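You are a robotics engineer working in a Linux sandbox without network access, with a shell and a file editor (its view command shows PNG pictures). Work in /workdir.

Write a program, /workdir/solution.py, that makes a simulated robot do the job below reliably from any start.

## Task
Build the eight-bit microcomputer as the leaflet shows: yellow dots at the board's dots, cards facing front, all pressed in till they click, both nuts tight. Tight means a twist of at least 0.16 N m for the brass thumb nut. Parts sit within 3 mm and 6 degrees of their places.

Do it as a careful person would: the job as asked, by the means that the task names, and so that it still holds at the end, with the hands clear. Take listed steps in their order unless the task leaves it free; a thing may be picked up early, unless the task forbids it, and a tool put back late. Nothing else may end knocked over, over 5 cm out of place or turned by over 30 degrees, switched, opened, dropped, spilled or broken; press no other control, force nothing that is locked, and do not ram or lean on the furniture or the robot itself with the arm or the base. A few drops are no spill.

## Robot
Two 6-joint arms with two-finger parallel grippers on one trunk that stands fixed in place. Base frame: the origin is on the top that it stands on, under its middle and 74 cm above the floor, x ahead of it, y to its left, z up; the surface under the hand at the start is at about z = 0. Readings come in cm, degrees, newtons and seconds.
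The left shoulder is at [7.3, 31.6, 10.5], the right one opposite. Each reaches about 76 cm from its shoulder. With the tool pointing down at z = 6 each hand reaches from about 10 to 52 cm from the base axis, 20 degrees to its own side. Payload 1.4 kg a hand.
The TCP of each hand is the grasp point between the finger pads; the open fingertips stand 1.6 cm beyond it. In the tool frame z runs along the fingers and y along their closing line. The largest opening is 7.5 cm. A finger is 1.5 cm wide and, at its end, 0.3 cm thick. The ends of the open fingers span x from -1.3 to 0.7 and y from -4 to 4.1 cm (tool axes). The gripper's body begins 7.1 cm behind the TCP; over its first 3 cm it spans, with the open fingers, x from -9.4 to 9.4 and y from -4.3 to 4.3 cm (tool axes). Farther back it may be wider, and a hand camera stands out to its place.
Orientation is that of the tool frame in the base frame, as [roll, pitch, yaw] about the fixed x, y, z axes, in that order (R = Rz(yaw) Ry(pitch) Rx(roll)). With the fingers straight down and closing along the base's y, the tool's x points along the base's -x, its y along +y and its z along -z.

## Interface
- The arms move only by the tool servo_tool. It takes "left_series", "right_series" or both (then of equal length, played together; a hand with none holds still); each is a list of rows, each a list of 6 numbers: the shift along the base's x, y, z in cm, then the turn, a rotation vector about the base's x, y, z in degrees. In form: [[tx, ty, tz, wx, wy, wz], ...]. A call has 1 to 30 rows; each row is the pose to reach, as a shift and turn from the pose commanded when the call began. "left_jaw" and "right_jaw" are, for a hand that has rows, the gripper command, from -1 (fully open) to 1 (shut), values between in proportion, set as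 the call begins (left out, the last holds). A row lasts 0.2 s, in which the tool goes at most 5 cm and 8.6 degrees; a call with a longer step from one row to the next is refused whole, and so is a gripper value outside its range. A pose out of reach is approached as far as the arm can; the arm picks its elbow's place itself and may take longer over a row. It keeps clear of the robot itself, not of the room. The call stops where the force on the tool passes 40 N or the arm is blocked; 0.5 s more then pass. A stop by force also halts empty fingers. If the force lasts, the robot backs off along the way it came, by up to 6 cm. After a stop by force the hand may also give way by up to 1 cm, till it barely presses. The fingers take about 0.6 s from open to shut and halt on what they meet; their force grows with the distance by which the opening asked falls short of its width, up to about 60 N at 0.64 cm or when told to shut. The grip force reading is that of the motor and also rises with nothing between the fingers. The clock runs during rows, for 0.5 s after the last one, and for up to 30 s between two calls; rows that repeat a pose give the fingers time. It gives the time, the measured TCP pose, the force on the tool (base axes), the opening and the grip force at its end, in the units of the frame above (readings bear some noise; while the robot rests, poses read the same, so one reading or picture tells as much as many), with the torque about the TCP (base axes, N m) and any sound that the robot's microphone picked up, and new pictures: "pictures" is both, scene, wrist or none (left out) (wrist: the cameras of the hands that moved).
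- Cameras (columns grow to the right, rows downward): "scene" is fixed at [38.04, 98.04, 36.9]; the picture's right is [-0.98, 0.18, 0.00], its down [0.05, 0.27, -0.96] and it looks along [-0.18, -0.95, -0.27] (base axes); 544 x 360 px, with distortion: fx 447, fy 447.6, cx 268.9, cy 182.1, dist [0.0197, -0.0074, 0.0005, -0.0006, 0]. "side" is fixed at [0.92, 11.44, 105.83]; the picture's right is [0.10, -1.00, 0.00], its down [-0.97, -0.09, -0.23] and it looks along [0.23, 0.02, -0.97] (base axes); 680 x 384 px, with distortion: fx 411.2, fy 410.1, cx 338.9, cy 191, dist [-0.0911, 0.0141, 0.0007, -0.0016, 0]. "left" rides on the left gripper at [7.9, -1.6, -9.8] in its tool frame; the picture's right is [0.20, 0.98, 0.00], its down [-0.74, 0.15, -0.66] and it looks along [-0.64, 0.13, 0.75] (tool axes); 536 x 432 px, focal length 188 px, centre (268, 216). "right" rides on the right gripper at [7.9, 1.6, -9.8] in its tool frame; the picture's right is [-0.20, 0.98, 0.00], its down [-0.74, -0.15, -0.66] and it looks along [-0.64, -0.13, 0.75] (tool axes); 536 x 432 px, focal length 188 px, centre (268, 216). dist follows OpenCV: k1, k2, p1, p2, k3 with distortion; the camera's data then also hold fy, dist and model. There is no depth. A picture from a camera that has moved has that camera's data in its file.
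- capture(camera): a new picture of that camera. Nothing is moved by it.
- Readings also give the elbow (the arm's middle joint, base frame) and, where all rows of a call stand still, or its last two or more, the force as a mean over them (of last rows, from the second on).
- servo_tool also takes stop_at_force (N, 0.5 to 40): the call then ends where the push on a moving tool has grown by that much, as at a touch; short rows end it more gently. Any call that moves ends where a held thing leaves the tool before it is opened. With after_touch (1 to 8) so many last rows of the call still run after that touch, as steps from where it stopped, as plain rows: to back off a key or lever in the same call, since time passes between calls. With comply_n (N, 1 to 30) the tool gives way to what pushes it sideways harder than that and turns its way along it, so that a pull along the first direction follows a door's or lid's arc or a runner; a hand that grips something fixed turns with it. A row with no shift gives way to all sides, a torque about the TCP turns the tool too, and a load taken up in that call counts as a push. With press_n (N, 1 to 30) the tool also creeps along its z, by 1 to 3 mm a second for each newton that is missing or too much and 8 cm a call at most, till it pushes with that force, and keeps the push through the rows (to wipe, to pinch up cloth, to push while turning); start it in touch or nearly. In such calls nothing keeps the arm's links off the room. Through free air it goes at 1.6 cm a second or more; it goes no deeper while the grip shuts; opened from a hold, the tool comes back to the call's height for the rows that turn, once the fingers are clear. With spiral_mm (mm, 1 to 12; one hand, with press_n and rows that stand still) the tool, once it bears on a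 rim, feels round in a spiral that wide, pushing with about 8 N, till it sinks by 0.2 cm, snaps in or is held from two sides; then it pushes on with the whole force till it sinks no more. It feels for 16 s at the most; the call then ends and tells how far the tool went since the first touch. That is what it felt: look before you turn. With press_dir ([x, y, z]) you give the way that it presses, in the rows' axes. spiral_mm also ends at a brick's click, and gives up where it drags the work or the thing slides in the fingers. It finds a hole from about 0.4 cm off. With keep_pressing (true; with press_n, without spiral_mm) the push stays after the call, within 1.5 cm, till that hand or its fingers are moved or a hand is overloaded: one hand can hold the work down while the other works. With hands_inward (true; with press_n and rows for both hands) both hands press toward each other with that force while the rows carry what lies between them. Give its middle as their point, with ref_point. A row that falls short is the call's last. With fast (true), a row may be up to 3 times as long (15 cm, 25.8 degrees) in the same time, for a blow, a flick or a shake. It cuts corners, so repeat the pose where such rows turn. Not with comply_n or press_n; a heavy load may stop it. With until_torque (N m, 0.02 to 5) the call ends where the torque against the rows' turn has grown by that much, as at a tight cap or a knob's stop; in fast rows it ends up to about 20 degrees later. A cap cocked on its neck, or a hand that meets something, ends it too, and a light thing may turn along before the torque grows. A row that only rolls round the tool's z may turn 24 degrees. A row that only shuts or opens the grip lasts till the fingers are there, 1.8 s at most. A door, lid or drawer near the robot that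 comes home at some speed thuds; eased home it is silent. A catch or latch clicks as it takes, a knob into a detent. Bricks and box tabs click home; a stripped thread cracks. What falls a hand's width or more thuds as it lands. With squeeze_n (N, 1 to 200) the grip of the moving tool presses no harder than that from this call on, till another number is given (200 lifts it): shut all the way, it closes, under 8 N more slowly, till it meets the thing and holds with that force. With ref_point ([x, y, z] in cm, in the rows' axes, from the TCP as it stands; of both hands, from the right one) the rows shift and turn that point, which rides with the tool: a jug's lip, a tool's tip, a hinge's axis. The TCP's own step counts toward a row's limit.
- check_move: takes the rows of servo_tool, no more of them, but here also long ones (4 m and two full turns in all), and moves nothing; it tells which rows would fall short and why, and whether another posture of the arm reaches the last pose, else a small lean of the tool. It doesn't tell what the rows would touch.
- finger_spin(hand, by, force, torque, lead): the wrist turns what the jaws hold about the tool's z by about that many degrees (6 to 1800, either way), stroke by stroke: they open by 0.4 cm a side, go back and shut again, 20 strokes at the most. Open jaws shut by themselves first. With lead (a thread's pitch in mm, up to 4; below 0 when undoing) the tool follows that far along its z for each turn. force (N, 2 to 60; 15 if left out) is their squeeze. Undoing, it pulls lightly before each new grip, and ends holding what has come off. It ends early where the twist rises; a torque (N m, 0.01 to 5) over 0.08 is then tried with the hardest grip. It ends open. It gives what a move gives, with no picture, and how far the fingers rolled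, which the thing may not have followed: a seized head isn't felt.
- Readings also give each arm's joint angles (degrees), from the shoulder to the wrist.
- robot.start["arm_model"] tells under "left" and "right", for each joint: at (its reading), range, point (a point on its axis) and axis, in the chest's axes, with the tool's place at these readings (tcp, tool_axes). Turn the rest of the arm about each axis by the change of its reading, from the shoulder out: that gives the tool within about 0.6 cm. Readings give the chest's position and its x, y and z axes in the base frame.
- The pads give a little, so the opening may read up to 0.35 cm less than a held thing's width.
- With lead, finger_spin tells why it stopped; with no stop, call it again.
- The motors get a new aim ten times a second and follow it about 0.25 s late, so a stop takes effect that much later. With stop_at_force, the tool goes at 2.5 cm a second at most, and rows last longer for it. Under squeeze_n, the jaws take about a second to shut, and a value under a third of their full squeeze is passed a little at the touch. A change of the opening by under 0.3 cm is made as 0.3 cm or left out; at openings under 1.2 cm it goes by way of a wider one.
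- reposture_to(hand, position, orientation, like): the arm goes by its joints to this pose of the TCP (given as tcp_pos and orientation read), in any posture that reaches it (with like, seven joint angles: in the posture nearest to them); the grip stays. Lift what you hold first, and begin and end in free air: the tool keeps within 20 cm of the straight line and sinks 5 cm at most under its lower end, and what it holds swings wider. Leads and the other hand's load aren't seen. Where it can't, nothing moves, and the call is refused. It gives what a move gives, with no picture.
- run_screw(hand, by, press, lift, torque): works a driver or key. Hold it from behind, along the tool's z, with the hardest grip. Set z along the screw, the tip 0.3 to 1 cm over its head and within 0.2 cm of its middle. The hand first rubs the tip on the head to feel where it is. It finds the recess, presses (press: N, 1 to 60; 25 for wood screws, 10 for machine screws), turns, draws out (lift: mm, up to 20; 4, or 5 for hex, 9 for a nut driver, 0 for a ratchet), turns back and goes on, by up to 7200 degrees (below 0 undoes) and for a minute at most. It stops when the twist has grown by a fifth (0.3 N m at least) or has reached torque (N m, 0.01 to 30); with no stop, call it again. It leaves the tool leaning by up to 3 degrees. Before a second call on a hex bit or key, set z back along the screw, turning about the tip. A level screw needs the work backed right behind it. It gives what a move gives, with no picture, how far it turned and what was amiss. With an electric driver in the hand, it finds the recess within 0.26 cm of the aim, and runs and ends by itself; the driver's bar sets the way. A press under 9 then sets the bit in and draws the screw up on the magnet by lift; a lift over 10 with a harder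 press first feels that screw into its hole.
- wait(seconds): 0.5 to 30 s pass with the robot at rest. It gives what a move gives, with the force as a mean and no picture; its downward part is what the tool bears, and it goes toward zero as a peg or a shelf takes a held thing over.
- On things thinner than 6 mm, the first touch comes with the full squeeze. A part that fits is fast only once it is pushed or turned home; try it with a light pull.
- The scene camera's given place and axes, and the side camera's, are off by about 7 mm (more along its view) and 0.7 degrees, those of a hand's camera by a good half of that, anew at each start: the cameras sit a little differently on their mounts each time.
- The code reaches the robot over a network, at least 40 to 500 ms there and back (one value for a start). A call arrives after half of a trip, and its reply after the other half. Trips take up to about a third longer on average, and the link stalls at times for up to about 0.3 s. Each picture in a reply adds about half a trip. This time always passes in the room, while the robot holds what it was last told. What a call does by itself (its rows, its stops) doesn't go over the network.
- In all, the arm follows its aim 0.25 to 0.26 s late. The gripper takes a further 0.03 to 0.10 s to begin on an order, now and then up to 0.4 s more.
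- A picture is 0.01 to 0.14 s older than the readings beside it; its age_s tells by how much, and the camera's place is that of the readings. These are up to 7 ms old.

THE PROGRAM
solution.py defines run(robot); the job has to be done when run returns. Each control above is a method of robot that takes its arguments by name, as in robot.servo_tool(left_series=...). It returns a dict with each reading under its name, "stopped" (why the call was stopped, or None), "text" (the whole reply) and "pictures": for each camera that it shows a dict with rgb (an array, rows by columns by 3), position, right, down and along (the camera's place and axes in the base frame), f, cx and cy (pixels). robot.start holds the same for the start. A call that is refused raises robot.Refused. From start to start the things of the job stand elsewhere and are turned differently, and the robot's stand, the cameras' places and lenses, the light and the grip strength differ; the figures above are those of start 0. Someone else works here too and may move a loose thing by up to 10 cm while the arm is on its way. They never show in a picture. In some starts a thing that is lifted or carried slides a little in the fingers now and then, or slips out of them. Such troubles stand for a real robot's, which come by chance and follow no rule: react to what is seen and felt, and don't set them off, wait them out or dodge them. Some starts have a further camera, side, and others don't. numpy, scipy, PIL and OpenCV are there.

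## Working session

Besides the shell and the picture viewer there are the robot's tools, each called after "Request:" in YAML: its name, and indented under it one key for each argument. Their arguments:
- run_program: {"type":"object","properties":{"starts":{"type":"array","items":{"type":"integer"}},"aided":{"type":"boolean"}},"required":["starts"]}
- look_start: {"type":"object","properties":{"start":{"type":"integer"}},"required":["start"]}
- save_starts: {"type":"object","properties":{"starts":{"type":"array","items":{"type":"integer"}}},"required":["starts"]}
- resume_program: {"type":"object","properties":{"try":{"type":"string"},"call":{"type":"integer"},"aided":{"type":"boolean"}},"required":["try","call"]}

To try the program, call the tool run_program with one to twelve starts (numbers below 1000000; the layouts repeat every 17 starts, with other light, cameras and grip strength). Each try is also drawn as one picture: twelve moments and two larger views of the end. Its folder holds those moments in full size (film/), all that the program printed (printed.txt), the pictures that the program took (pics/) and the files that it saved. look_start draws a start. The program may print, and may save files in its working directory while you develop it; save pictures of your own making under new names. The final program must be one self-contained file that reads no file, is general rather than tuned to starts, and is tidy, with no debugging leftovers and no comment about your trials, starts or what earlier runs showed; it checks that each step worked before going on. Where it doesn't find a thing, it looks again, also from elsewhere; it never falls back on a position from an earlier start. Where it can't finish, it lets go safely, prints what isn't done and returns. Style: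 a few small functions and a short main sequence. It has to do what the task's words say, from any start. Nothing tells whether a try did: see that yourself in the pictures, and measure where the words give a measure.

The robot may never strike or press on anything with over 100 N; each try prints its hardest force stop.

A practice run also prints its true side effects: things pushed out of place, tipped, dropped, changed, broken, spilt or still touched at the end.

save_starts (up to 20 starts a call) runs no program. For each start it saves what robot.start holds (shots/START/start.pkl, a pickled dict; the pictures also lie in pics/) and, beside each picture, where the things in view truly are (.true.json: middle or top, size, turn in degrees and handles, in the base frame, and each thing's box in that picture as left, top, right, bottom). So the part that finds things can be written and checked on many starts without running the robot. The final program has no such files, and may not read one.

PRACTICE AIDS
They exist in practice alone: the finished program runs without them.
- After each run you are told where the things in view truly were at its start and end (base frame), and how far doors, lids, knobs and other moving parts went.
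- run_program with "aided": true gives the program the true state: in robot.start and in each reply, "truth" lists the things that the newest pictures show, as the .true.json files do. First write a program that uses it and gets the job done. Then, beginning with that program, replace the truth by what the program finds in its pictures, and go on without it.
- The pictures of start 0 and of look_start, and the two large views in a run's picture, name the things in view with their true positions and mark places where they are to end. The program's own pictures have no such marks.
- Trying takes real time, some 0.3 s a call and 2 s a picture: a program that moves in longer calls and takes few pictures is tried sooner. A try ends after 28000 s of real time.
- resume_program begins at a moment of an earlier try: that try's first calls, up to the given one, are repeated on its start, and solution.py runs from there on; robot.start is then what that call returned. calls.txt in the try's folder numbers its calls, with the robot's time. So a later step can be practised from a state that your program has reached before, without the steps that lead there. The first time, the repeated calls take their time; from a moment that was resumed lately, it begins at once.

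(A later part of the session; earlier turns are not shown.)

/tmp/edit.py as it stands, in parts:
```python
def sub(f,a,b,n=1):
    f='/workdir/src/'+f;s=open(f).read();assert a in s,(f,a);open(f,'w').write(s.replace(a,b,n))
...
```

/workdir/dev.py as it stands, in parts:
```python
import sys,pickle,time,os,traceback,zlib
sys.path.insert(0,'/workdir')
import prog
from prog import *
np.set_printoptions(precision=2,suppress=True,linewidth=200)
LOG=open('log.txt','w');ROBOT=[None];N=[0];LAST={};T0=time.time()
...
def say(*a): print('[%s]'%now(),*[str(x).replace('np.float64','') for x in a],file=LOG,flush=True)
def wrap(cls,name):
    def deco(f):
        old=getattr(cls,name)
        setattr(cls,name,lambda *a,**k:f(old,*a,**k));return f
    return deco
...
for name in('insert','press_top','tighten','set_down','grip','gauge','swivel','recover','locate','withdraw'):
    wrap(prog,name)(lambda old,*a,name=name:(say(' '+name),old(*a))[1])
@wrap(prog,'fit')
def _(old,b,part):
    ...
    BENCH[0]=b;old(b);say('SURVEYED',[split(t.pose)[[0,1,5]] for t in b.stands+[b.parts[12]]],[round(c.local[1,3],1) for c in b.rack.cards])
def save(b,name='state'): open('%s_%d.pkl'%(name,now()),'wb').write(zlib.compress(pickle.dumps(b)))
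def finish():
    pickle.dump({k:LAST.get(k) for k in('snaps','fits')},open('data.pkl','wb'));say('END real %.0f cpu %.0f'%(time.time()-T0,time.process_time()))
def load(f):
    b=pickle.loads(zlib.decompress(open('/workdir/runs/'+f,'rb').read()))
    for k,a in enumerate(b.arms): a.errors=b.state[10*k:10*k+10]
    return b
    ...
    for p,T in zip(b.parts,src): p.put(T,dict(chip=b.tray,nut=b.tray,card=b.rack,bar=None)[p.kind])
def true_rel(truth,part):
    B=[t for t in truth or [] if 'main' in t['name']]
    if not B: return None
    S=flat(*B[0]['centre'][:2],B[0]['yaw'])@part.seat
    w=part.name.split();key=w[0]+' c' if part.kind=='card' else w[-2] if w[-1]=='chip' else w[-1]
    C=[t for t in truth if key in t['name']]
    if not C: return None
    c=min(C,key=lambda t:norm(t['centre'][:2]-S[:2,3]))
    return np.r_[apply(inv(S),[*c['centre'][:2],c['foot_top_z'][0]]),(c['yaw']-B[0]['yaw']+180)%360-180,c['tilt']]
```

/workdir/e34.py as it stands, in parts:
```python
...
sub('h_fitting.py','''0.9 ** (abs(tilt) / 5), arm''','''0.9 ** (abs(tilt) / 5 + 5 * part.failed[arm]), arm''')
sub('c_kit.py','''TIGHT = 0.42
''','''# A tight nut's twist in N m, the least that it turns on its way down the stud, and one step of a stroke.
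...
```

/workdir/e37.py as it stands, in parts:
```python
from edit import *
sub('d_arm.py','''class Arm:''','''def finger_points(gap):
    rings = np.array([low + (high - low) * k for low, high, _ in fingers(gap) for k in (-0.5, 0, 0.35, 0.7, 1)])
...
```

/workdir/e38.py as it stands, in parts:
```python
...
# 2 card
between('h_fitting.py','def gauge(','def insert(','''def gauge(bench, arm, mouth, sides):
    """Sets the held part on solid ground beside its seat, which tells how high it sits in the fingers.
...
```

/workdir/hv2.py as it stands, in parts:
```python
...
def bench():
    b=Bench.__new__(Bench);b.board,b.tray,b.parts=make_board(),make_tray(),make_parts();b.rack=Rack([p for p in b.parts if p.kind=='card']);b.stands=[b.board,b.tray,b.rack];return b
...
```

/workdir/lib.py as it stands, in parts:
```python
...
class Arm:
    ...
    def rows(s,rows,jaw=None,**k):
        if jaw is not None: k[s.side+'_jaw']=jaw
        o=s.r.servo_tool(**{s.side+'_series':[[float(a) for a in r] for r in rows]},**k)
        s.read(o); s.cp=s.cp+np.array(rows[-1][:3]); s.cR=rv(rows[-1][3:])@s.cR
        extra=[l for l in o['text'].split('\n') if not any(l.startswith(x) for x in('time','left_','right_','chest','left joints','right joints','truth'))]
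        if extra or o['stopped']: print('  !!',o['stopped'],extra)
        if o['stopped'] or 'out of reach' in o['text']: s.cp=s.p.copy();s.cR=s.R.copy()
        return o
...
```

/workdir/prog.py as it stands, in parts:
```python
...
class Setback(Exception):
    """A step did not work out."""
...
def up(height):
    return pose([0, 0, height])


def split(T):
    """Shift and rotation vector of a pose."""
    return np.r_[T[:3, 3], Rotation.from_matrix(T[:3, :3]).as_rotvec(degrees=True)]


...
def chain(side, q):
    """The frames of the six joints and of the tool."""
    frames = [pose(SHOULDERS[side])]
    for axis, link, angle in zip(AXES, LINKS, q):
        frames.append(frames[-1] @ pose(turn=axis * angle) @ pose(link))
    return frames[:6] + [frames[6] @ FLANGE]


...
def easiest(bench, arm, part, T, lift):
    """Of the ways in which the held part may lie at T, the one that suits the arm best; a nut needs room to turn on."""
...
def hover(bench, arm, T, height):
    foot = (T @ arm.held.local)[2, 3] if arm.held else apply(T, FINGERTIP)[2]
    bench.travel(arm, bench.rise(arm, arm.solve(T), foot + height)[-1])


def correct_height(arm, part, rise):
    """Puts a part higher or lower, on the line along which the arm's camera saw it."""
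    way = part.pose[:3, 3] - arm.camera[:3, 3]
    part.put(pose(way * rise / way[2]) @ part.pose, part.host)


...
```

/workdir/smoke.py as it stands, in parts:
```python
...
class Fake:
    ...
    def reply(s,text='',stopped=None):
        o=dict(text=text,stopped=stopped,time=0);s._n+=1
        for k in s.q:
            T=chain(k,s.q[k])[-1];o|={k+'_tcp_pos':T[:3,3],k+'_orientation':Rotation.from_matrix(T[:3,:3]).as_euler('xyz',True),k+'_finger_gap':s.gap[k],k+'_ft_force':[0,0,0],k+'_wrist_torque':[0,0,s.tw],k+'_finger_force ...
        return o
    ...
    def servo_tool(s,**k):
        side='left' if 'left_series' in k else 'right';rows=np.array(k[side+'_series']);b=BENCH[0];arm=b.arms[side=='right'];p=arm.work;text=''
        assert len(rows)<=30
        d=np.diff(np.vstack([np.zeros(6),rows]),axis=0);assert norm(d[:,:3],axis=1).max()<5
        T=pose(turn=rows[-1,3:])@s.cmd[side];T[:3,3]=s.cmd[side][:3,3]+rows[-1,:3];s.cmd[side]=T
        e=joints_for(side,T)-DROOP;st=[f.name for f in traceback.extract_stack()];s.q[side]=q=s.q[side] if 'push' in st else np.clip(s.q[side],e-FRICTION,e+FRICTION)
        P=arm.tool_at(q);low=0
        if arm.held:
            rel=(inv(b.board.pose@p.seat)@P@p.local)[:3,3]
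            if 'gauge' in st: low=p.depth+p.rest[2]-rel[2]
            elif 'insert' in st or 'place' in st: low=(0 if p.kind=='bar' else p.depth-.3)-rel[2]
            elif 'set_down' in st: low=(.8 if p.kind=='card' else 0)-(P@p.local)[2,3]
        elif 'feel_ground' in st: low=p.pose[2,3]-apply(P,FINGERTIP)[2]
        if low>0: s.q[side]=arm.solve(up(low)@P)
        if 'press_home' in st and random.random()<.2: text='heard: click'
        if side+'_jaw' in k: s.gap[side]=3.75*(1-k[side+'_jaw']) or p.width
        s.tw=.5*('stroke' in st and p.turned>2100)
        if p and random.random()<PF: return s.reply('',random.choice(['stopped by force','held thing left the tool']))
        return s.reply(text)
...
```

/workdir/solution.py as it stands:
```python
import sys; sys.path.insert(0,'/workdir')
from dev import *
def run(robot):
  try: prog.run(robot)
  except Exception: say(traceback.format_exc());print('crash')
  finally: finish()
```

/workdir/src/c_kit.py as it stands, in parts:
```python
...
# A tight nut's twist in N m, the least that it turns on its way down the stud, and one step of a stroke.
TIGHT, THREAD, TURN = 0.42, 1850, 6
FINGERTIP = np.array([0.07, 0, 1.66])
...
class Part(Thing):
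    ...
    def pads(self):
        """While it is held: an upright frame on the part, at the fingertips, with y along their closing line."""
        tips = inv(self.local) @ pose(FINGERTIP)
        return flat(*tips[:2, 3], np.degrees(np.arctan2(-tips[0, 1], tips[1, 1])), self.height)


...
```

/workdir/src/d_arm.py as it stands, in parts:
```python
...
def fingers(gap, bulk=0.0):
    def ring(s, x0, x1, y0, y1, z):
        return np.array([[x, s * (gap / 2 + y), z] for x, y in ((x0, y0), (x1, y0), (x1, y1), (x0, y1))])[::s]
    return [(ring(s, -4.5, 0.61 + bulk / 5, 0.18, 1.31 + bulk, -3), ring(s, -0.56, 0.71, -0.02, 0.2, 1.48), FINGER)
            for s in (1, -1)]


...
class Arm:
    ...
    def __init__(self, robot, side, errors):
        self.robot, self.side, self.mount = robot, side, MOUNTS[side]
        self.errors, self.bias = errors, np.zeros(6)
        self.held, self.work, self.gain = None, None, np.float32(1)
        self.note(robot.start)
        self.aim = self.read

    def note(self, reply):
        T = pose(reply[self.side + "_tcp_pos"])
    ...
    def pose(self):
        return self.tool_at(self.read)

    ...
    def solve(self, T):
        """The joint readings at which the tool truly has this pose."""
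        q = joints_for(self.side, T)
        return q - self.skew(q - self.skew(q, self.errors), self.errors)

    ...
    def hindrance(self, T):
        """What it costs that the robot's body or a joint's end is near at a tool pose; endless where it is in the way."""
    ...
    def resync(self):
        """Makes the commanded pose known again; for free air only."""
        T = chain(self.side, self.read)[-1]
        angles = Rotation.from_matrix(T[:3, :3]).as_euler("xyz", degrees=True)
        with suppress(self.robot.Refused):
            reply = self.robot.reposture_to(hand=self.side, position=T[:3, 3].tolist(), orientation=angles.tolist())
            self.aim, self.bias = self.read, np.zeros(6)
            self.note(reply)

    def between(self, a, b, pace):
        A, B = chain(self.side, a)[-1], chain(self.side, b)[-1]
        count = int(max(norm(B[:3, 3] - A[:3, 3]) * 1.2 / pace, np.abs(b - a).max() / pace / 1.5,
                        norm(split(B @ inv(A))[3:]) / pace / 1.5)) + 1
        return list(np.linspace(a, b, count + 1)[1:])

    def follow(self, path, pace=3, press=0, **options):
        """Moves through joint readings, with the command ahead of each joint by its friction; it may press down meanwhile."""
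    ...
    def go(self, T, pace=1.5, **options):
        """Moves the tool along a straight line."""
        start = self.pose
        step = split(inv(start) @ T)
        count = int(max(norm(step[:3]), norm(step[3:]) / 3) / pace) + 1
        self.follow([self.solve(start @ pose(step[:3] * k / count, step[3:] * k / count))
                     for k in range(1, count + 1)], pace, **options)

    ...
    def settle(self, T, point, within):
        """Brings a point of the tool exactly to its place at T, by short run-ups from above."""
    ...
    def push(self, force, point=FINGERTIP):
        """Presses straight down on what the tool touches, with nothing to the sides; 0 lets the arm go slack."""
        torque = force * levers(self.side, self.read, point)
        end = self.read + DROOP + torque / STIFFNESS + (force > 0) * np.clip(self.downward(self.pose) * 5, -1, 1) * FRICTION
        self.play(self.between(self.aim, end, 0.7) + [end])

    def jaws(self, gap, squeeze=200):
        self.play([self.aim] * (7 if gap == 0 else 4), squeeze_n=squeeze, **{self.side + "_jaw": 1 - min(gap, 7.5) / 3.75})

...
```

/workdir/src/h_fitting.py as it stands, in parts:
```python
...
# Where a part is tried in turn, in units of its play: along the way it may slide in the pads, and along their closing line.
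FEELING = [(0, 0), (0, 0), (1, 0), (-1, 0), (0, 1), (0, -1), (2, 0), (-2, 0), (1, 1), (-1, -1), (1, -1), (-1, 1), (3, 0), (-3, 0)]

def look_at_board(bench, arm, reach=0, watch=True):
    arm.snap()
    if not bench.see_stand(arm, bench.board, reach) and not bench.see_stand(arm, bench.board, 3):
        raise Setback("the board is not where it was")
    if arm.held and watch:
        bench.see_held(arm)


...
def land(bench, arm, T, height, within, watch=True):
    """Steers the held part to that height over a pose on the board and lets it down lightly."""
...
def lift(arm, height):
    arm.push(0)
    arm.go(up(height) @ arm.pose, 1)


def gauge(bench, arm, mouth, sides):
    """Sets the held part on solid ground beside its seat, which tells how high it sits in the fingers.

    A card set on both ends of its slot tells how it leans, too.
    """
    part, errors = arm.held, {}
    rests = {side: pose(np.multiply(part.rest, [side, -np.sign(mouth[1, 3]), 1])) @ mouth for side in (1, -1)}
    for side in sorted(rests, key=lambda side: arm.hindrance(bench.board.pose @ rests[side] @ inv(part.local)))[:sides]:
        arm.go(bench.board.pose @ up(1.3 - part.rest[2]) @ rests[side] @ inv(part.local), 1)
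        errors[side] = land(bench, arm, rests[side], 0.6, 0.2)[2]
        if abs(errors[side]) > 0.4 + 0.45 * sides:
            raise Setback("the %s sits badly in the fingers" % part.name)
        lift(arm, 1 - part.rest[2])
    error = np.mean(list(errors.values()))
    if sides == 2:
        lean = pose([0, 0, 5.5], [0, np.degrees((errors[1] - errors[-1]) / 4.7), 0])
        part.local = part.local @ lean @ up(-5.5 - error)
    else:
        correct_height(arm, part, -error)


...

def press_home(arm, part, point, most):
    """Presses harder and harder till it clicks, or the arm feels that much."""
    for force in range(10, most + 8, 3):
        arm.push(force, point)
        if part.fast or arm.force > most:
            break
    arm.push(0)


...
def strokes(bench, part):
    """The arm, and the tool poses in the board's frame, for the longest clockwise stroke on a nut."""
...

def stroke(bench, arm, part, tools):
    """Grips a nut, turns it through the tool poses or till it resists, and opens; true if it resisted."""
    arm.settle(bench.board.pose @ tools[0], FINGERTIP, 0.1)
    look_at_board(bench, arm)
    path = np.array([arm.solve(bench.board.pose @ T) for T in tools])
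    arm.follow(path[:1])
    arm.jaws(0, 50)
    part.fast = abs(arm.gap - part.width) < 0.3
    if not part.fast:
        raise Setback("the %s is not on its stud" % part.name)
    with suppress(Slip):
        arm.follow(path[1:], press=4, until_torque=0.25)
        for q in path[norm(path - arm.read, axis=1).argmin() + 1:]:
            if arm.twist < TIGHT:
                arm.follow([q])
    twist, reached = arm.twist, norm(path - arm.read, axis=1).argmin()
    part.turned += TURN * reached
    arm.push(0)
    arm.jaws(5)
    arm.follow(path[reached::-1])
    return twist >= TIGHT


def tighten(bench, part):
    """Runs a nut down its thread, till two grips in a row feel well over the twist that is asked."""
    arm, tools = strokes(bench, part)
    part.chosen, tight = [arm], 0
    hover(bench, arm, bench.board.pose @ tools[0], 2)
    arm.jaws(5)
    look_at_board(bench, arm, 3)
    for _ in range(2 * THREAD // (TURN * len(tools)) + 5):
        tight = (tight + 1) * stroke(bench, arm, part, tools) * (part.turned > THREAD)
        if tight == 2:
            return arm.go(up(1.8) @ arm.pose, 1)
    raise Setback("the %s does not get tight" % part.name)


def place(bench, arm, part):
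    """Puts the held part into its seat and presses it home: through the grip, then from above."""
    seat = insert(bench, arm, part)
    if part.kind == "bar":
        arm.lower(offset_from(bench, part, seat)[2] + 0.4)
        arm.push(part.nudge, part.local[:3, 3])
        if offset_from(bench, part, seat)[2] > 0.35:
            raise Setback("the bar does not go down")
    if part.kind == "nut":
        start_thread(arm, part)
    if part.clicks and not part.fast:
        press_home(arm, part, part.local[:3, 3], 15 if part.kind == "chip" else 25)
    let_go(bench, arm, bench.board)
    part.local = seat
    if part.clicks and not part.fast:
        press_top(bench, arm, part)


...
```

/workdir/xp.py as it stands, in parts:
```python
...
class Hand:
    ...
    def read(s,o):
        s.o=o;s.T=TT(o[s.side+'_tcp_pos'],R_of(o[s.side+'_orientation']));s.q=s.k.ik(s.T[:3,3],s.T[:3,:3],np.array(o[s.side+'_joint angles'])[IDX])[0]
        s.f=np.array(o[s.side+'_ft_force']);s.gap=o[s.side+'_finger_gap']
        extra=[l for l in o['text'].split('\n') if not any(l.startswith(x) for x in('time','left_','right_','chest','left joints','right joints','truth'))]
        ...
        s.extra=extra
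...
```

```bash
cd /workdir; cat > e39.py <<'EOF'
from edit import *
between('h_fitting.py','def gauge(','def press_home(','''def gauge(bench, arm, mouth, both_ends):
    """Sets the held part on solid ground beside its seat, which tells how high it sits in the fingers.

    A card that is set on both ends of its slot tells how it leans, too.
    """
    part, errors = arm.held, {}
    rests = {side: pose(np.multiply(part.rest, [side, -np.sign(mouth[1, 3]), 1])) @ mouth for side in (1, -1)}
    costs = {side: arm.hindrance(bench.board.pose @ rest @ inv(part.local)) for side, rest in rests.items()}
    for side in sorted(costs, key=costs.get)[:1 + (both_ends and max(costs.values()) < np.inf)]:
        arm.go(bench.board.pose @ up(1.3 - part.rest[2]) @ rests[side] @ inv(part.local), 1)
        errors[side] = land(bench, arm, rests[side], 0.6 + 0.4 * both_ends, 0.2)[2]
        if abs(errors[side]) > 0.85 + 0.45 * both_ends:
            raise Setback("the %s sits badly in the fingers" % part.name)
        lift(arm, 1 - part.rest[2] + 0.4 * both_ends)
    error = np.mean(list(errors.values()))
    if len(errors) == 2:
        part.local = part.local @ pose([0, 0, 5.5], [0, np.degrees((errors[1] - errors[-1]) / 4.7), 0]) @ up(-5.5 - error)
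    else:
        correct_height(arm, part, -error)


def insert(bench, arm, part, both_ends):
    """Steers the held part over its seat and feels about till it has entered; gives the seat."""
    seat = part.seat @ easiest(bench, arm, part, bench.board.pose @ part.seat, part.depth + 1.5)
    mouth, gauged = up(part.depth) @ seat, None
    hover(bench, arm, bench.board.pose @ mouth @ inv(part.local), 2.5)
    look_at_board(bench, arm, 3)
    for again in [0] + [1] * 7:
        if gauged is None:
            gauge(bench, arm, mouth, both_ends)
            gauged = part.local
        aside = (mouth @ part.pads())[:3, :2] @ FEELING[part.landings % len(FEELING)] * part.play * again
        part.landings += again
        miss = land(bench, arm, pose(aside) @ mouth, 0.3, 0.09, watch=part.kind != "bar")  # its holes blend with the studs
        slid = max(norm((part.local - gauged)[:3, 3]) - 0.1, 0)
        if part.fast or (miss[2] < -part.entry - slid * (slid > 0.1) and norm(miss[:2]) < 0.45):
            return seat
        gauged = None if slid > 0.1 else gauged
        lift(arm, 0.8 - min(miss[2], 0))
    raise Setback("the %s does not enter" % part.name)


''')
sub('h_fitting.py','FEELING = [(0, 0), (0, 0), (1, 0)','FEELING = [(0, 0), (1, 0)')
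sub('h_fitting.py','''    """Puts the held part into its seat and presses it home: through the grip, then from above."""
    seat = insert(bench, arm, part)
''','''    """Puts the held part into its seat and presses it home: through the grip, then from above."""
    seat = insert(bench, arm, part, both_ends=part.kind == "card" and bool(part.failed))
''')
sub('h_fitting.py','''15 if part.kind == "chip" else 25)
''','''15 if part.kind == "chip" else 25)
    if part.kind == "card" and not part.fast and not part.failed:
        raise Setback("the %s may stand askew" % part.name)
''')
between('h_fitting.py','def stroke(bench','def place(','''def stroke(bench, arm, part, tools):
    """Grips a nut, turns it through the tool poses or till it resists, and opens; true if it resisted."""
    arm.settle(bench.board.pose @ tools[0], FINGERTIP, 0.1)
    look_at_board(bench, arm)
    path = np.array([arm.solve(bench.board.pose @ T) for T in tools])
    arm.follow(path[:1])
    arm.jaws(0, 50)
    part.fast = abs(arm.gap - part.width) < 0.3
    if not part.fast:
        raise Setback("the %s is not on its stud" % part.name)
    with suppress(Slip):
        arm.follow(path[1:], **(dict(press=4, until_torque=0.45) if part.turned < 360 else dict(until_torque=0.25)))
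        for q in path[norm(path - arm.read, axis=1).argmin() + 1:]:
            if arm.twist < TIGHT:
                arm.follow([q])
    twist, reached = arm.twist, norm(path - arm.read, axis=1).argmin()
    part.turned += TURN * reached
    arm.push(0)
    arm.jaws(5)
    if arm.astray:
        arm.resync()
    arm.follow(path[reached::-1])
    return twist >= TIGHT


def tighten(bench, part):
    """Runs a nut down its thread, till it resists with well over the twist that is asked, and does so in a new grip too."""
    arm, tools = strokes(bench, part)
    part.chosen, resisted_at = [arm], -np.inf
    hover(bench, arm, bench.board.pose @ tools[0], 2)
    arm.jaws(5)
    look_at_board(bench, arm, 3)
    for _ in range(2 * THREAD // (TURN * len(tools)) + 5):
        if stroke(bench, arm, part, tools) and part.turned > THREAD:
            if part.turned - resisted_at < 40:
                return arm.go(up(1.8) @ arm.pose, 1)
            resisted_at = part.turned
    raise Setback("the %s does not get tight" % part.name)


''')
sub('c_kit.py','TIGHT, THREAD, TURN = 0.42, 1850, 6','TIGHT, THREAD, TURN = 0.42, 1950, 6')
sub('d_arm.py','''        self.aim = self.read

    def note''','''        self.aim, self.astray = self.read, False

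    def note''')
sub('d_arm.py','''                self.aim = self.read
                if "until''','''                self.aim, self.astray = self.read, True
                if "until''')
sub('d_arm.py','self.aim, self.bias = self.read, np.zeros(6)','self.aim, self.astray, self.bias = self.read, False, np.zeros(6)')
EOF
python e39.py; ./build.sh; grep -n "SETBACK" runs/034_start148/log.txt; grep -n -A60 "FIT back nut" runs/034_start148/log.txt | cut -c1-190 | head -110
```

```text
653:[769] SETBACK no arm can bring the bar to its place
709:[854] SETBACK the fingers don't meet the ground beside the back nut
716:[862] SETBACK no arm can bring the back nut to its place
700:[842] FIT back nut real 1449 cpu 146
701-[844]  plan back nut right tilt 20 [ 18.79  24.23 104.97  58.79 108.93 -67.86] None 1.9s
702-[846]    opening +1.6
703-[848]     see tray  w 0.39 q 0.45 3 [-0.22 -0.68 -1.79 -0.56  0.46 -1.82]
704-[848]     see back nut  w 0.17 q 0.21 [-0.57  0.61 -0.01  0.  ]
705-[849]  grip
706-[851]     see tray  w 0.35 q 0.37  [ 0.23 -0.01  0.23  0.21  0.08 -0.13]
707-[851]     see back nut  w 0.18 q 0.22 [-0.05  0.02  0.    0.  ]
708-[853]    settle 2 [-0.04 -0.03  0.06] [ 0.21  0.19 -0.19] bias [-0.13 -0.27  0.39  0.35  0.06 -0.1 ]
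709-[854] SETBACK the fingers don't meet the ground beside the back nut
710-[854]  recover
711-[859]  locate
712-[859]   by_seat False [ 31.19 -12.46  -9.89  -2.54  -0.28 165.27]
713-[862]     see tray  w 0.28 q 0.38 3 [-0.96 -1.14 -1.55 -1.66 -0.14 -0.66]
714-[862]   found back nut tray [ 2.52 -9.26  0.38 -0.  ]
715:[862] FIT back nut real 1475 cpu 149
716-[862] SETBACK no arm can bring the back nut to its place
717-[862]  recover
718-[866]  locate
719-[866]   by_seat False [ 33.02 -11.42 -11.13  -2.65  -2.7  164.62]
720-[868]     see tray  w 0.23 q 0.37 3 [ 0.05  0.24 -0.22 -0.64  0.63 -0.04]
721-[870]     see tray  w 0.33 q 0.53 3 [-0.72  1.75  3.47  2.66 -1.28  0.59]
722-[870]   found back nut tray [ 3.54 -9.58  0.4   0.  ]
723:[870] FIT back nut real 1486 cpu 152
724-[872]  plan back nut right tilt 20 [  16.2     9.68  123.74   43.39  109.45 -100.32] None 2.1s
725-[875]    opening +2.1
726-[877]     see tray  w 0.32 q 0.44 3 [-0.02 -0.48 -0.04 -0.68 -0.24  0.48]
727-[877]     see back nut  w 0.42 q 0.49 [0.06 0.   0.   0.  ]
728-[878]  grip
729-[880]     see tray  w 0.31 q 0.43  [-0.15  0.06 -0.03  0.03  0.02 -0.39]
730-[880]     see back nut  w 0.43 q 0.46 [ 0.02 -0.03 -0.   -0.  ]
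731-[882]    settle 2 [-0.11  0.08 -0.02] [-0.02  0.15 -0.1 ] bias [ 0.02 -0.49  0.33  0.42  0.29 -0.09]
732-[883]   height -0.21
733-[886]    settle 3 [0.04 0.02 0.02] [0.12 0.16 0.09] bias [-0.05 -0.54  0.29  0.31  0.27 -0.08]
734-[887]     see back nut  w 0.36 q 0.40 [ 0.12 -0.03 -0.   -0.  ]
735-[889]    grip 2.27 56.3
736-[890]  insert
737-[893]     see board  w 0.31 q 0.44 3 [ 0.05  0.38  0.12  0.43 -0.29 -0.08]
738-[893]     held w 0.24 q 0.32 moved 0.16 rel [  -0.33   -0.24    2.94 -149.43] true [-0.39 -0.19  3.1  31.    1.  ]
739-[893]  gauge
740-[898]     see board  w 0.30 q 0.45  [ 0.21  0.05  0.07  0.19  0.11 -0.27]
741-[898]     held w 0.24 q 0.33 moved 0.02 rel [  -0.23   -2.73    1.14 -149.86] true [-0.28 -2.76  1.3  31.    0.  ]
742-[900]    settle 2 [ 0.04 -0.02 -0.22] [-0.19 -0.13  0.06] bias [-0.21  0.    0.2   0.13  0.18 -0.01]
743-[901]     see board  w 0.29 q 0.46  [-0.21 -0.11  0.   -0.04  0.03  0.23]
744-[901]     held w 0.24 q 0.41 moved 0.02 rel [   0.26   -2.62    0.38 -150.35] true [ 0.15 -2.64  0.6  30.    0.  ]
745-[903]    settle 2 [-0.06 -0.08 -0.08] [-0.1  -0.09 -0.19] bias [-0.1  -0.57  0.98 -0.24  0.21 -0.24]
746-[904]     see board  w 0.28 q 0.44  [-0.   -0.05  0.01 -0.08  0.01 -0.02]
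747-[904]     held w 0.23 q 0.29 moved 0.01 rel [   0.06   -2.86    0.51 -149.84] true [ 0.01 -2.82  0.7  31.    0.  ]
748-[906]    push 2 [1.2 0.8 2.2] [ 0.03 -0.04 -0.1 ]
749-[907]     see board  w 0.29 q 0.45  [ 0.03 -0.02 -0.1  -0.06 -0.07 -0.07]
750-[907]     held w 0.23 q 0.27 moved 0.01 rel [   0.05   -2.89   -0.14 -150.09] true [-0.01 -2.92  0.   31.    1.  ]
751-[907]   landed [ 0.  -2.8  0. ] miss [ 0.05 -0.09 -0.14] true [-0.01 -2.92  0.   31.    1.  ]
752-[907]   height 0.14
753-[911]     see board  w 0.30 q 0.43  [ 0.23  0.19  0.01 -0.03 -0.04 -0.1 ]
754-[911]     held w 0.27 q 0.36 moved 0.04 rel [  -0.2    -0.25    1.65 -149.77] true [-0.3  -0.21  1.7  31.    0.  ]
755-[914]    settle 3 [ 0.01  0.   -0.06] [0.31 0.03 0.15] bias [-0.16 -0.37  0.4  -0.04  0.17 -0.11]
756-[915]     see board  w 0.30 q 0.43  [-0.25 -0.12  0.07  0.11  0.18  0.12]
757-[915]     held w 0.28 q 0.37 moved 0.05 rel [   0.26    0.21    0.93 -150.15] true [ 0.19  0.2   1.   30.    1.  ]
758-[916]    settle 1 [ 0.01  0.   -0.07] [ 0.24  0.03 -0.  ] bias [-0.16 -0.37  0.4  -0.04  0.17 -0.11]
759-[917]     see board  w 0.29 q 0.43  [ 0.01  0.01  0.01 -0.02 -0.01  0.04]
760-[917]     held w 0.26 q 0.29 moved 0.03 rel [  -0.01   -0.02    1.03 -149.96] true [-0.06 -0.06  1.1  31.    1.  ]
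761-[919]    push 2 [3.8 4.2 3.1] [ 0.03 -0.01 -0.06]
762-[920]     see board  w 0.29 q 0.41  [ 0.01 -0.01 -0.04 -0.08  0.03  0.13]
763-[920]     held w 0.28 q 0.38 moved 0.02 rel [   0.03    0.01    0.44 -149.78] true [-0.06 -0.06  0.5  31.    0.  ]
764-[920]   landed [0.  0.  0.8] miss [ 0.03  0.01 -0.36] true [-0.06 -0.06  0.5  31.    0.  ]
765-[922]    turn -0.01 [ 0.06  0.56  1.32  0.75 -2.62  0.11] 2.27
766-[922]   started 15 [2.5 4.2 5.5] -0.01 dz -0.10
767-[923]    opening +2.8
768-[925]  tighten
769-[929]    hindrance left [-40.38  42.14  48.74  77.48  65.4  -59.01] 18 every row is in reach
770-[930]    hindrance left [-42.41  41.72  50.31  77.73  59.31 -66.73] 18 every row is in reach
771-[931]    hindrance left [-38.5   45.19  42.7   80.63  71.23 -51.78] 18 every row is in reach
772-[936]    hindrance left [-28.66  40.1   53.99  75.55 121.15  73.19] 9 every row is in reach
773-[937]    hindrance right [ 36.77  48.21  38.68  77.32  69.36 -48.99] 18 every row is in reach
774-[938]    hindrance right [ 36.77  48.21  38.68  77.32  69.36 -48.99] 18 every row is in reach
775-[939]    hindrance right [ 34.85  45.8   43.9   74.6   63.15 -56.04] 9 every row is in reach
776-[940]    hindrance right [ 34.85  45.8   43.9   74.6   63.15 -56.04] 9 every row is in reach
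777-[941]    hindrance left [-38.5   45.19  42.7   80.63  71.23 -51.78] 18 every row is in reach
778-[942]    hindrance right [ 32.82  45.94  44.73  75.29  56.69 -63.63] 9 every row is in reach
779-[943]    hindrance right [ 32.82  45.94  44.73  75.29  56.69 -63.63] 9 every row is in reach
780-[944]    hindrance left [-40.38  42.14  48.74  77.48  65.4  -59.01] 18 every row is in reach
781-[945]    hindrance left [-42.41  41.72  50.31  77.73  59.31 -66.73] 18 every row is in reach
782-[949]  strokes left 108 tilt 35
783-[953]     see board  w 0.15 q 0.40 3 [ 0.01 -0.45 -0.1  -0.71 -1.05 -0.07]
```

```bash
cd /workdir; for b in 033 034; do echo == $b; grep -H SETBACK runs/${b}_*/log.txt | sed 's/runs\///; s/\/log.txt//' | cut -c1-150; done
```

```text
== 033
033_start120:[134] SETBACK the first memory chip is not where it should be
033_start120:[817] SETBACK the left arm was stopped in row 3 (left hand): the force on the tool passed its limit at 40 N (the readings are from after 
033_start123:[759] SETBACK the left arm was stopped in row 6 (left hand): the held thing left the tool; the commanded pose is now the measured one
033_start126:[1142] SETBACK the left arm was stopped in row 11 (left hand): the held thing left the tool; the commanded pose is now the measured one
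033_start126:[1196] SETBACK the front nut is not where it should be
033_start127:[1353] SETBACK the front nut is not on its stud
033_start127:[1378] SETBACK in recover the front nut is not to be seen
033_start127:[1405] SETBACK in recover the front nut is not to be seen
033_start127:[1431] SETBACK in recover the front nut is not to be seen
033_start127:[1456] SETBACK in recover the front nut is not to be seen
033_start127:[1482] SETBACK in recover the front nut is not to be seen
033_start127:[1507] SETBACK in recover the front nut is not to be seen
033_start127:[1531] SETBACK in recover the front nut is not to be seen
033_start127:[1555] SETBACK in recover the front nut is not to be seen
033_start127:[1579] SETBACK in recover the front nut is not to be seen
033_start128:[53] SETBACK the processor is not where it should be
033_start128:[75] SETBACK the fingers missed the processor
033_start128:[99] SETBACK the fingers missed the processor
033_start128:[1031] SETBACK the board is not where it was
033_start128:[1061] SETBACK the left arm was stopped in row 1 (left hand): the held thing left the tool; the commanded pose is now the measured one
033_start128:[1113] SETBACK the fingers missed the back nut
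033_start128:[1157] SETBACK the back nut is not where it should be
033_start128:[1201] SETBACK the back nut is not where it should be
033_start128:[1247] SETBACK the back nut is not where it should be
033_start128:[1302] SETBACK the fingers missed the back nut
033_start128:[1330] SETBACK something is in the left arm's way
033_start128:[1369] SETBACK the back nut is not where it should be
033_start128:[1407] SETBACK the back nut is not where it should be
033_start129:[608] SETBACK the relay does not enter
033_start131:[798] SETBACK the right arm fell short
033_start131:[830] SETBACK the bar is not where it should be
033_start131:[933] SETBACK in recover the bar is not to be seen
033_start131:[1031] SETBACK in recover the bar is not to be seen
033_start131:[1134] SETBACK in recover the bar is not to be seen
033_start131:[1239] SETBACK in recover the bar is not to be seen
033_start131:[1344] SETBACK in recover the bar is not to be seen
033_start131:[1443] SETBACK in recover the bar is not to be seen
033_start131:[1540] SETBACK in recover the bar is not to be seen
033_start131:[1634] SETBACK in recover the bar is not to be seen
033_start132:[772] SETBACK the bar is not where it should be
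033_start132:[805] SETBACK the right arm was stopped in row 5 (right hand): the held thing left the tool; the commanded pose is now the measured one
033_start132:[1368] SETBACK the front nut is not on its stud
033_start132:[1386] SETBACK the front nut is not where it should be
033_start132:[1401] SETBACK the front nut is not where it should be
033_start132:[1416] SETBACK the front nut is not where it should be
033_start132:[1434] SETBACK the front nut is not where it should be
033_start132:[1466] SETBACK the front nut is not where it should be
033_start132:[1483] SETBACK the front nut is not where it should be
033_start132:[1502] SETBACK the front nut is not where it should be
033_start132:[1520] SETBACK the front nut is not where it should be
033_start132:[1535] SETBACK the front nut is not where it should be
033_start133:[324] SETBACK the first memory chip does not enter
033_start133:[1196] SETBACK the left arm was stopped in row 3 (left hand): the force on the tool passed its limit at 40 N (the readings are from after
== 034
034_start138:[277] SETBACK the processor does not enter
034_start138:[908] SETBACK the left arm was stopped in row 3 (left hand): the force on the tool passed its limit at 40 N (the readings are from after 
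034_start139:[677] SETBACK the left arm was stopped in row 3 (left hand): the force on the tool passed its limit at 40 N (the readings are from after 
034_start141:[1082] SETBACK the right arm fell short
034_start142:[349] SETBACK the left arm fell short
034_start143:[697] SETBACK the left arm fell short
034_start143:[734] SETBACK the left arm fell short
034_start143:[1298] SETBACK the front nut is not where it should be
034_start145:[109] SETBACK the first memory chip is not where it should be
034_start145:[921] SETBACK the right arm was stopped in row 5 (right hand): the held thing left the tool; the commanded pose is now the measured one
034_start146:[262] SETBACK the window chip is not where it should be
034_start146:[828] SETBACK the bar does not go down
034_start148:[769] SETBACK no arm can bring the bar to its place
034_start148:[854] SETBACK the fingers don't meet the ground beside the back nut
034_start148:[862] SETBACK no arm can bring the back nut to its place
034_start149:[823] SETBACK the bar is not where it should be
034_start149:[1199] SETBACK the back nut is not on its stud
034_start149:[1269] SETBACK the front nut is not where it should be
034_start152:[833] SETBACK the black card did not click
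034_start152:[858] SETBACK something is in the right arm's way
034_start152:[884] SETBACK the fingers missed the black card
034_start152:[909] SETBACK the fingers missed the black card
034_start152:[933] SETBACK the fingers missed the black card
034_start152:[961] SETBACK the fingers missed the black card
034_start152:[998] SETBACK the fingers missed the black card
034_start152:[1027] SETBACK the fingers missed the black card
034_start152:[1054] SETBACK the fingers missed the black card
034_start152:[1089] SETBACK the fingers missed the black card
```

```bash
cd /workdir; cat > mk.py <<'EOF'
# builds a self-contained solution.py with the dev logging appended
import re
p=open('prog.py').read();d=open('dev.py').read()
d=d.replace("sys.path.insert(0,'/workdir')\nimport prog\nfrom prog import *\n",'''class _G:
    def __getattr__(s,k): return globals()[k]
    def __setattr__(s,k,v): globals()[k]=v
prog=_G()
''')
d=d[:d.index("def load(f)")]+d[d.index("def true_rel"):]
d=d.replace("def save(b,name='state'): open","def save(b,name='state'): 0 and open")
open('solution.py','w').write(p+'\n\n'+d+'''
_run=run
def run(robot):
  try: _run(robot)
  except Exception: say(traceback.format_exc());print('crash')
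  finally: finish()
''')
EOF
python mk.py; (for a in "4" "9 0.004" "0 0 real" "13 0.004"; do OMP_NUM_THREADS=1 timeout 550 python smoke.py $a 2>&1 | tail -12; done); cd /tmp/smoke && python -c "
import importlib.util as u
s=u.spec_from_file_location('sol','/workdir/solution.py');m=u.module_from_spec(s);s.loader.exec_module(m);print(m.run,m.fit,m.plan)"; nproc
```

```text
  File "/workdir/dev.py", line 77, in _
    try: return old(b,part)
                ~~~^^^^^^^^
  File "/workdir/prog.py", line 1514, in fit
    place(bench, part.host, part)
    ~~~~~^^^^^^^^^^^^^^^^^^^^^^^^
  File "/workdir/prog.py", line 1492, in place
    seat = insert(bench, arm, part, both_ends=part.kind == "card" and bool(part.failed))
  File "/workdir/dev.py", line 12, in <lambda>
    setattr(cls,name,lambda *a,**k:f(old,*a,**k));return f
                                   ~^^^^^^^^^^^^
TypeError: <lambda>() got an unexpected keyword argument 'both_ends'
  File "/workdir/dev.py", line 77, in _
    try: return old(b,part)
                ~~~^^^^^^^^
  File "/workdir/prog.py", line 1514, in fit
    place(bench, part.host, part)
    ~~~~~^^^^^^^^^^^^^^^^^^^^^^^^
  File "/workdir/prog.py", line 1492, in place
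    seat = insert(bench, arm, part, both_ends=part.kind == "card" and bool(part.failed))
  File "/workdir/dev.py", line 12, in <lambda>
    setattr(cls,name,lambda *a,**k:f(old,*a,**k));return f
                                   ~^^^^^^^^^^^^
TypeError: <lambda>() got an unexpected keyword argument 'both_ends'
  File "/workdir/dev.py", line 77, in _
    try: return old(b,part)
                ~~~^^^^^^^^
  File "/workdir/prog.py", line 1514, in fit
    place(bench, part.host, part)
    ~~~~~^^^^^^^^^^^^^^^^^^^^^^^^
  File "/workdir/prog.py", line 1492, in place
    seat = insert(bench, arm, part, both_ends=part.kind == "card" and bool(part.failed))
  File "/workdir/dev.py", line 12, in <lambda>
    setattr(cls,name,lambda *a,**k:f(old,*a,**k));return f
                                   ~^^^^^^^^^^^^
TypeError: <lambda>() got an unexpected keyword argument 'both_ends'
  File "/workdir/dev.py", line 77, in _
    try: return old(b,part)
                ~~~^^^^^^^^
  File "/workdir/prog.py", line 1514, in fit
    place(bench, part.host, part)
    ~~~~~^^^^^^^^^^^^^^^^^^^^^^^^
  File "/workdir/prog.py", line 1492, in place
    seat = insert(bench, arm, part, both_ends=part.kind == "card" and bool(part.failed))
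  File "/workdir/dev.py", line 12, in <lambda>
    setattr(cls,name,lambda *a,**k:f(old,*a,**k));return f
                                   ~^^^^^^^^^^^^
TypeError: <lambda>() got an unexpected keyword argument 'both_ends'
<function run at 0x7f2ab9325940> <function wrap.<locals>.deco.<locals>.<lambda> at 0x7f2ab93242c0> <function wrap.<locals>.deco.<locals>.<lambda> at 0x7f2ab9322fc0>
2
```

```bash
cd /workdir; python - <<'EOF'
s=open('dev.py').read()
s=s.replace("(lambda old,*a,name=name:(say(' '+name),old(*a))[1])","(lambda old,*a,name=name,**k:(say(' '+name),old(*a,**k))[1])")
s=s.replace("@wrap(prog,'fit')","""@wrap(prog,'gauge')
def _(old,b,arm,mouth,both):
    both=both or arm.held.name=='blue card';L=arm.held.local;old(b,arm,mouth,both)
    if both: say('  gauged both',split(inv(L)@arm.held.local))
@wrap(prog,'fit')""")
open('dev.py','w').write(s)
EOF
python mk.py; (for a in "4" "9 0.004" "0 0 real" "13 0.004"; do OMP_NUM_THREADS=1 timeout 550 python smoke.py $a 2>&1 | tail -12; grep "gauged both" /tmp/smoke/log.txt | head -3; done)
```

```text
     10 the back nut does not get tight
      1 the black card may stand askew
      1 the yellow card may stand askew
Stopped: the back nut does not get tight. Not fitted: back nut, front nut.
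calls 4160 ['back nut', 'front nut']
[494]   gauged both [ 0.  0. -0. -0. -0.  0.]
[550]   gauged both [-0. -0.  0.  0.  0.  0.]
[677]   gauged both [-0. -0.  0. -0.  0.  0.]
      4 the back nut does not get tight
      2 the right arm was held thing left the tool
      5 the right arm was stopped by force
      1 the white card may stand askew
Stopped: the right arm was stopped by force. Not fitted: back nut, front nut.
calls 3132 ['back nut', 'front nut']
[562]   gauged both [-0.  0. -0. -0.  0. -0.]
[657]   gauged both [ 0.  0. -0.  0. -0. -0.]
      9 in recover the board is not to be seen
      1 the black card may stand askew
survey the board is not to be seen
Stopped: the board is not to be seen. Not fitted: black card, bar, back nut, front nut.
calls 1592 ['black card', 'bar', 'back nut', 'front nut']
[625]   gauged both [-0. -0. -0. -0.  0.  0.]
      5 the back nut does not get tight
      1 the blue card may stand askew
      4 the left arm was held thing left the tool
      2 the left arm was stopped by force
      1 the right arm was held thing left the tool
      1 the right arm was stopped by force
Stopped: the left arm was held thing left the tool. Not fitted: back nut, front nut.
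calls 3909 ['back nut', 'front nut']
[520]   gauged both [ 0.  0. -0. -0. -0.  0.]
[573]   gauged both [ 0.  0. -0.  0. -0.  0.]
[625]   gauged both [-0. -0. -0. -0.  0. -0.]
```

```bash
cd /workdir; python - <<'EOF'
s=open('smoke.py').read()
s=s.replace("        T=pose(turn=rows[-1,3:])","        if 'until_torque' in k and p.turned>2100: s.tw=.5;s.cmd[side]=chain(side,s.q[side])[-1];return s.reply('','torque')\n        T=pose(turn=rows[-1,3:])")
open('smoke.py','w').write(s)
EOF
(for a in "4" "9 0.002"; do OMP_NUM_THREADS=1 timeout 550 python smoke.py $a 2>&1 | tail -12; done); cp prog.py prog_035.py
```

```text
      1 the red card may stand askew
      1 the second memory chip did not click
calls 1393 []
      1 the left arm was stopped by force
      3 the right arm was stopped by force
calls 1389 []
```

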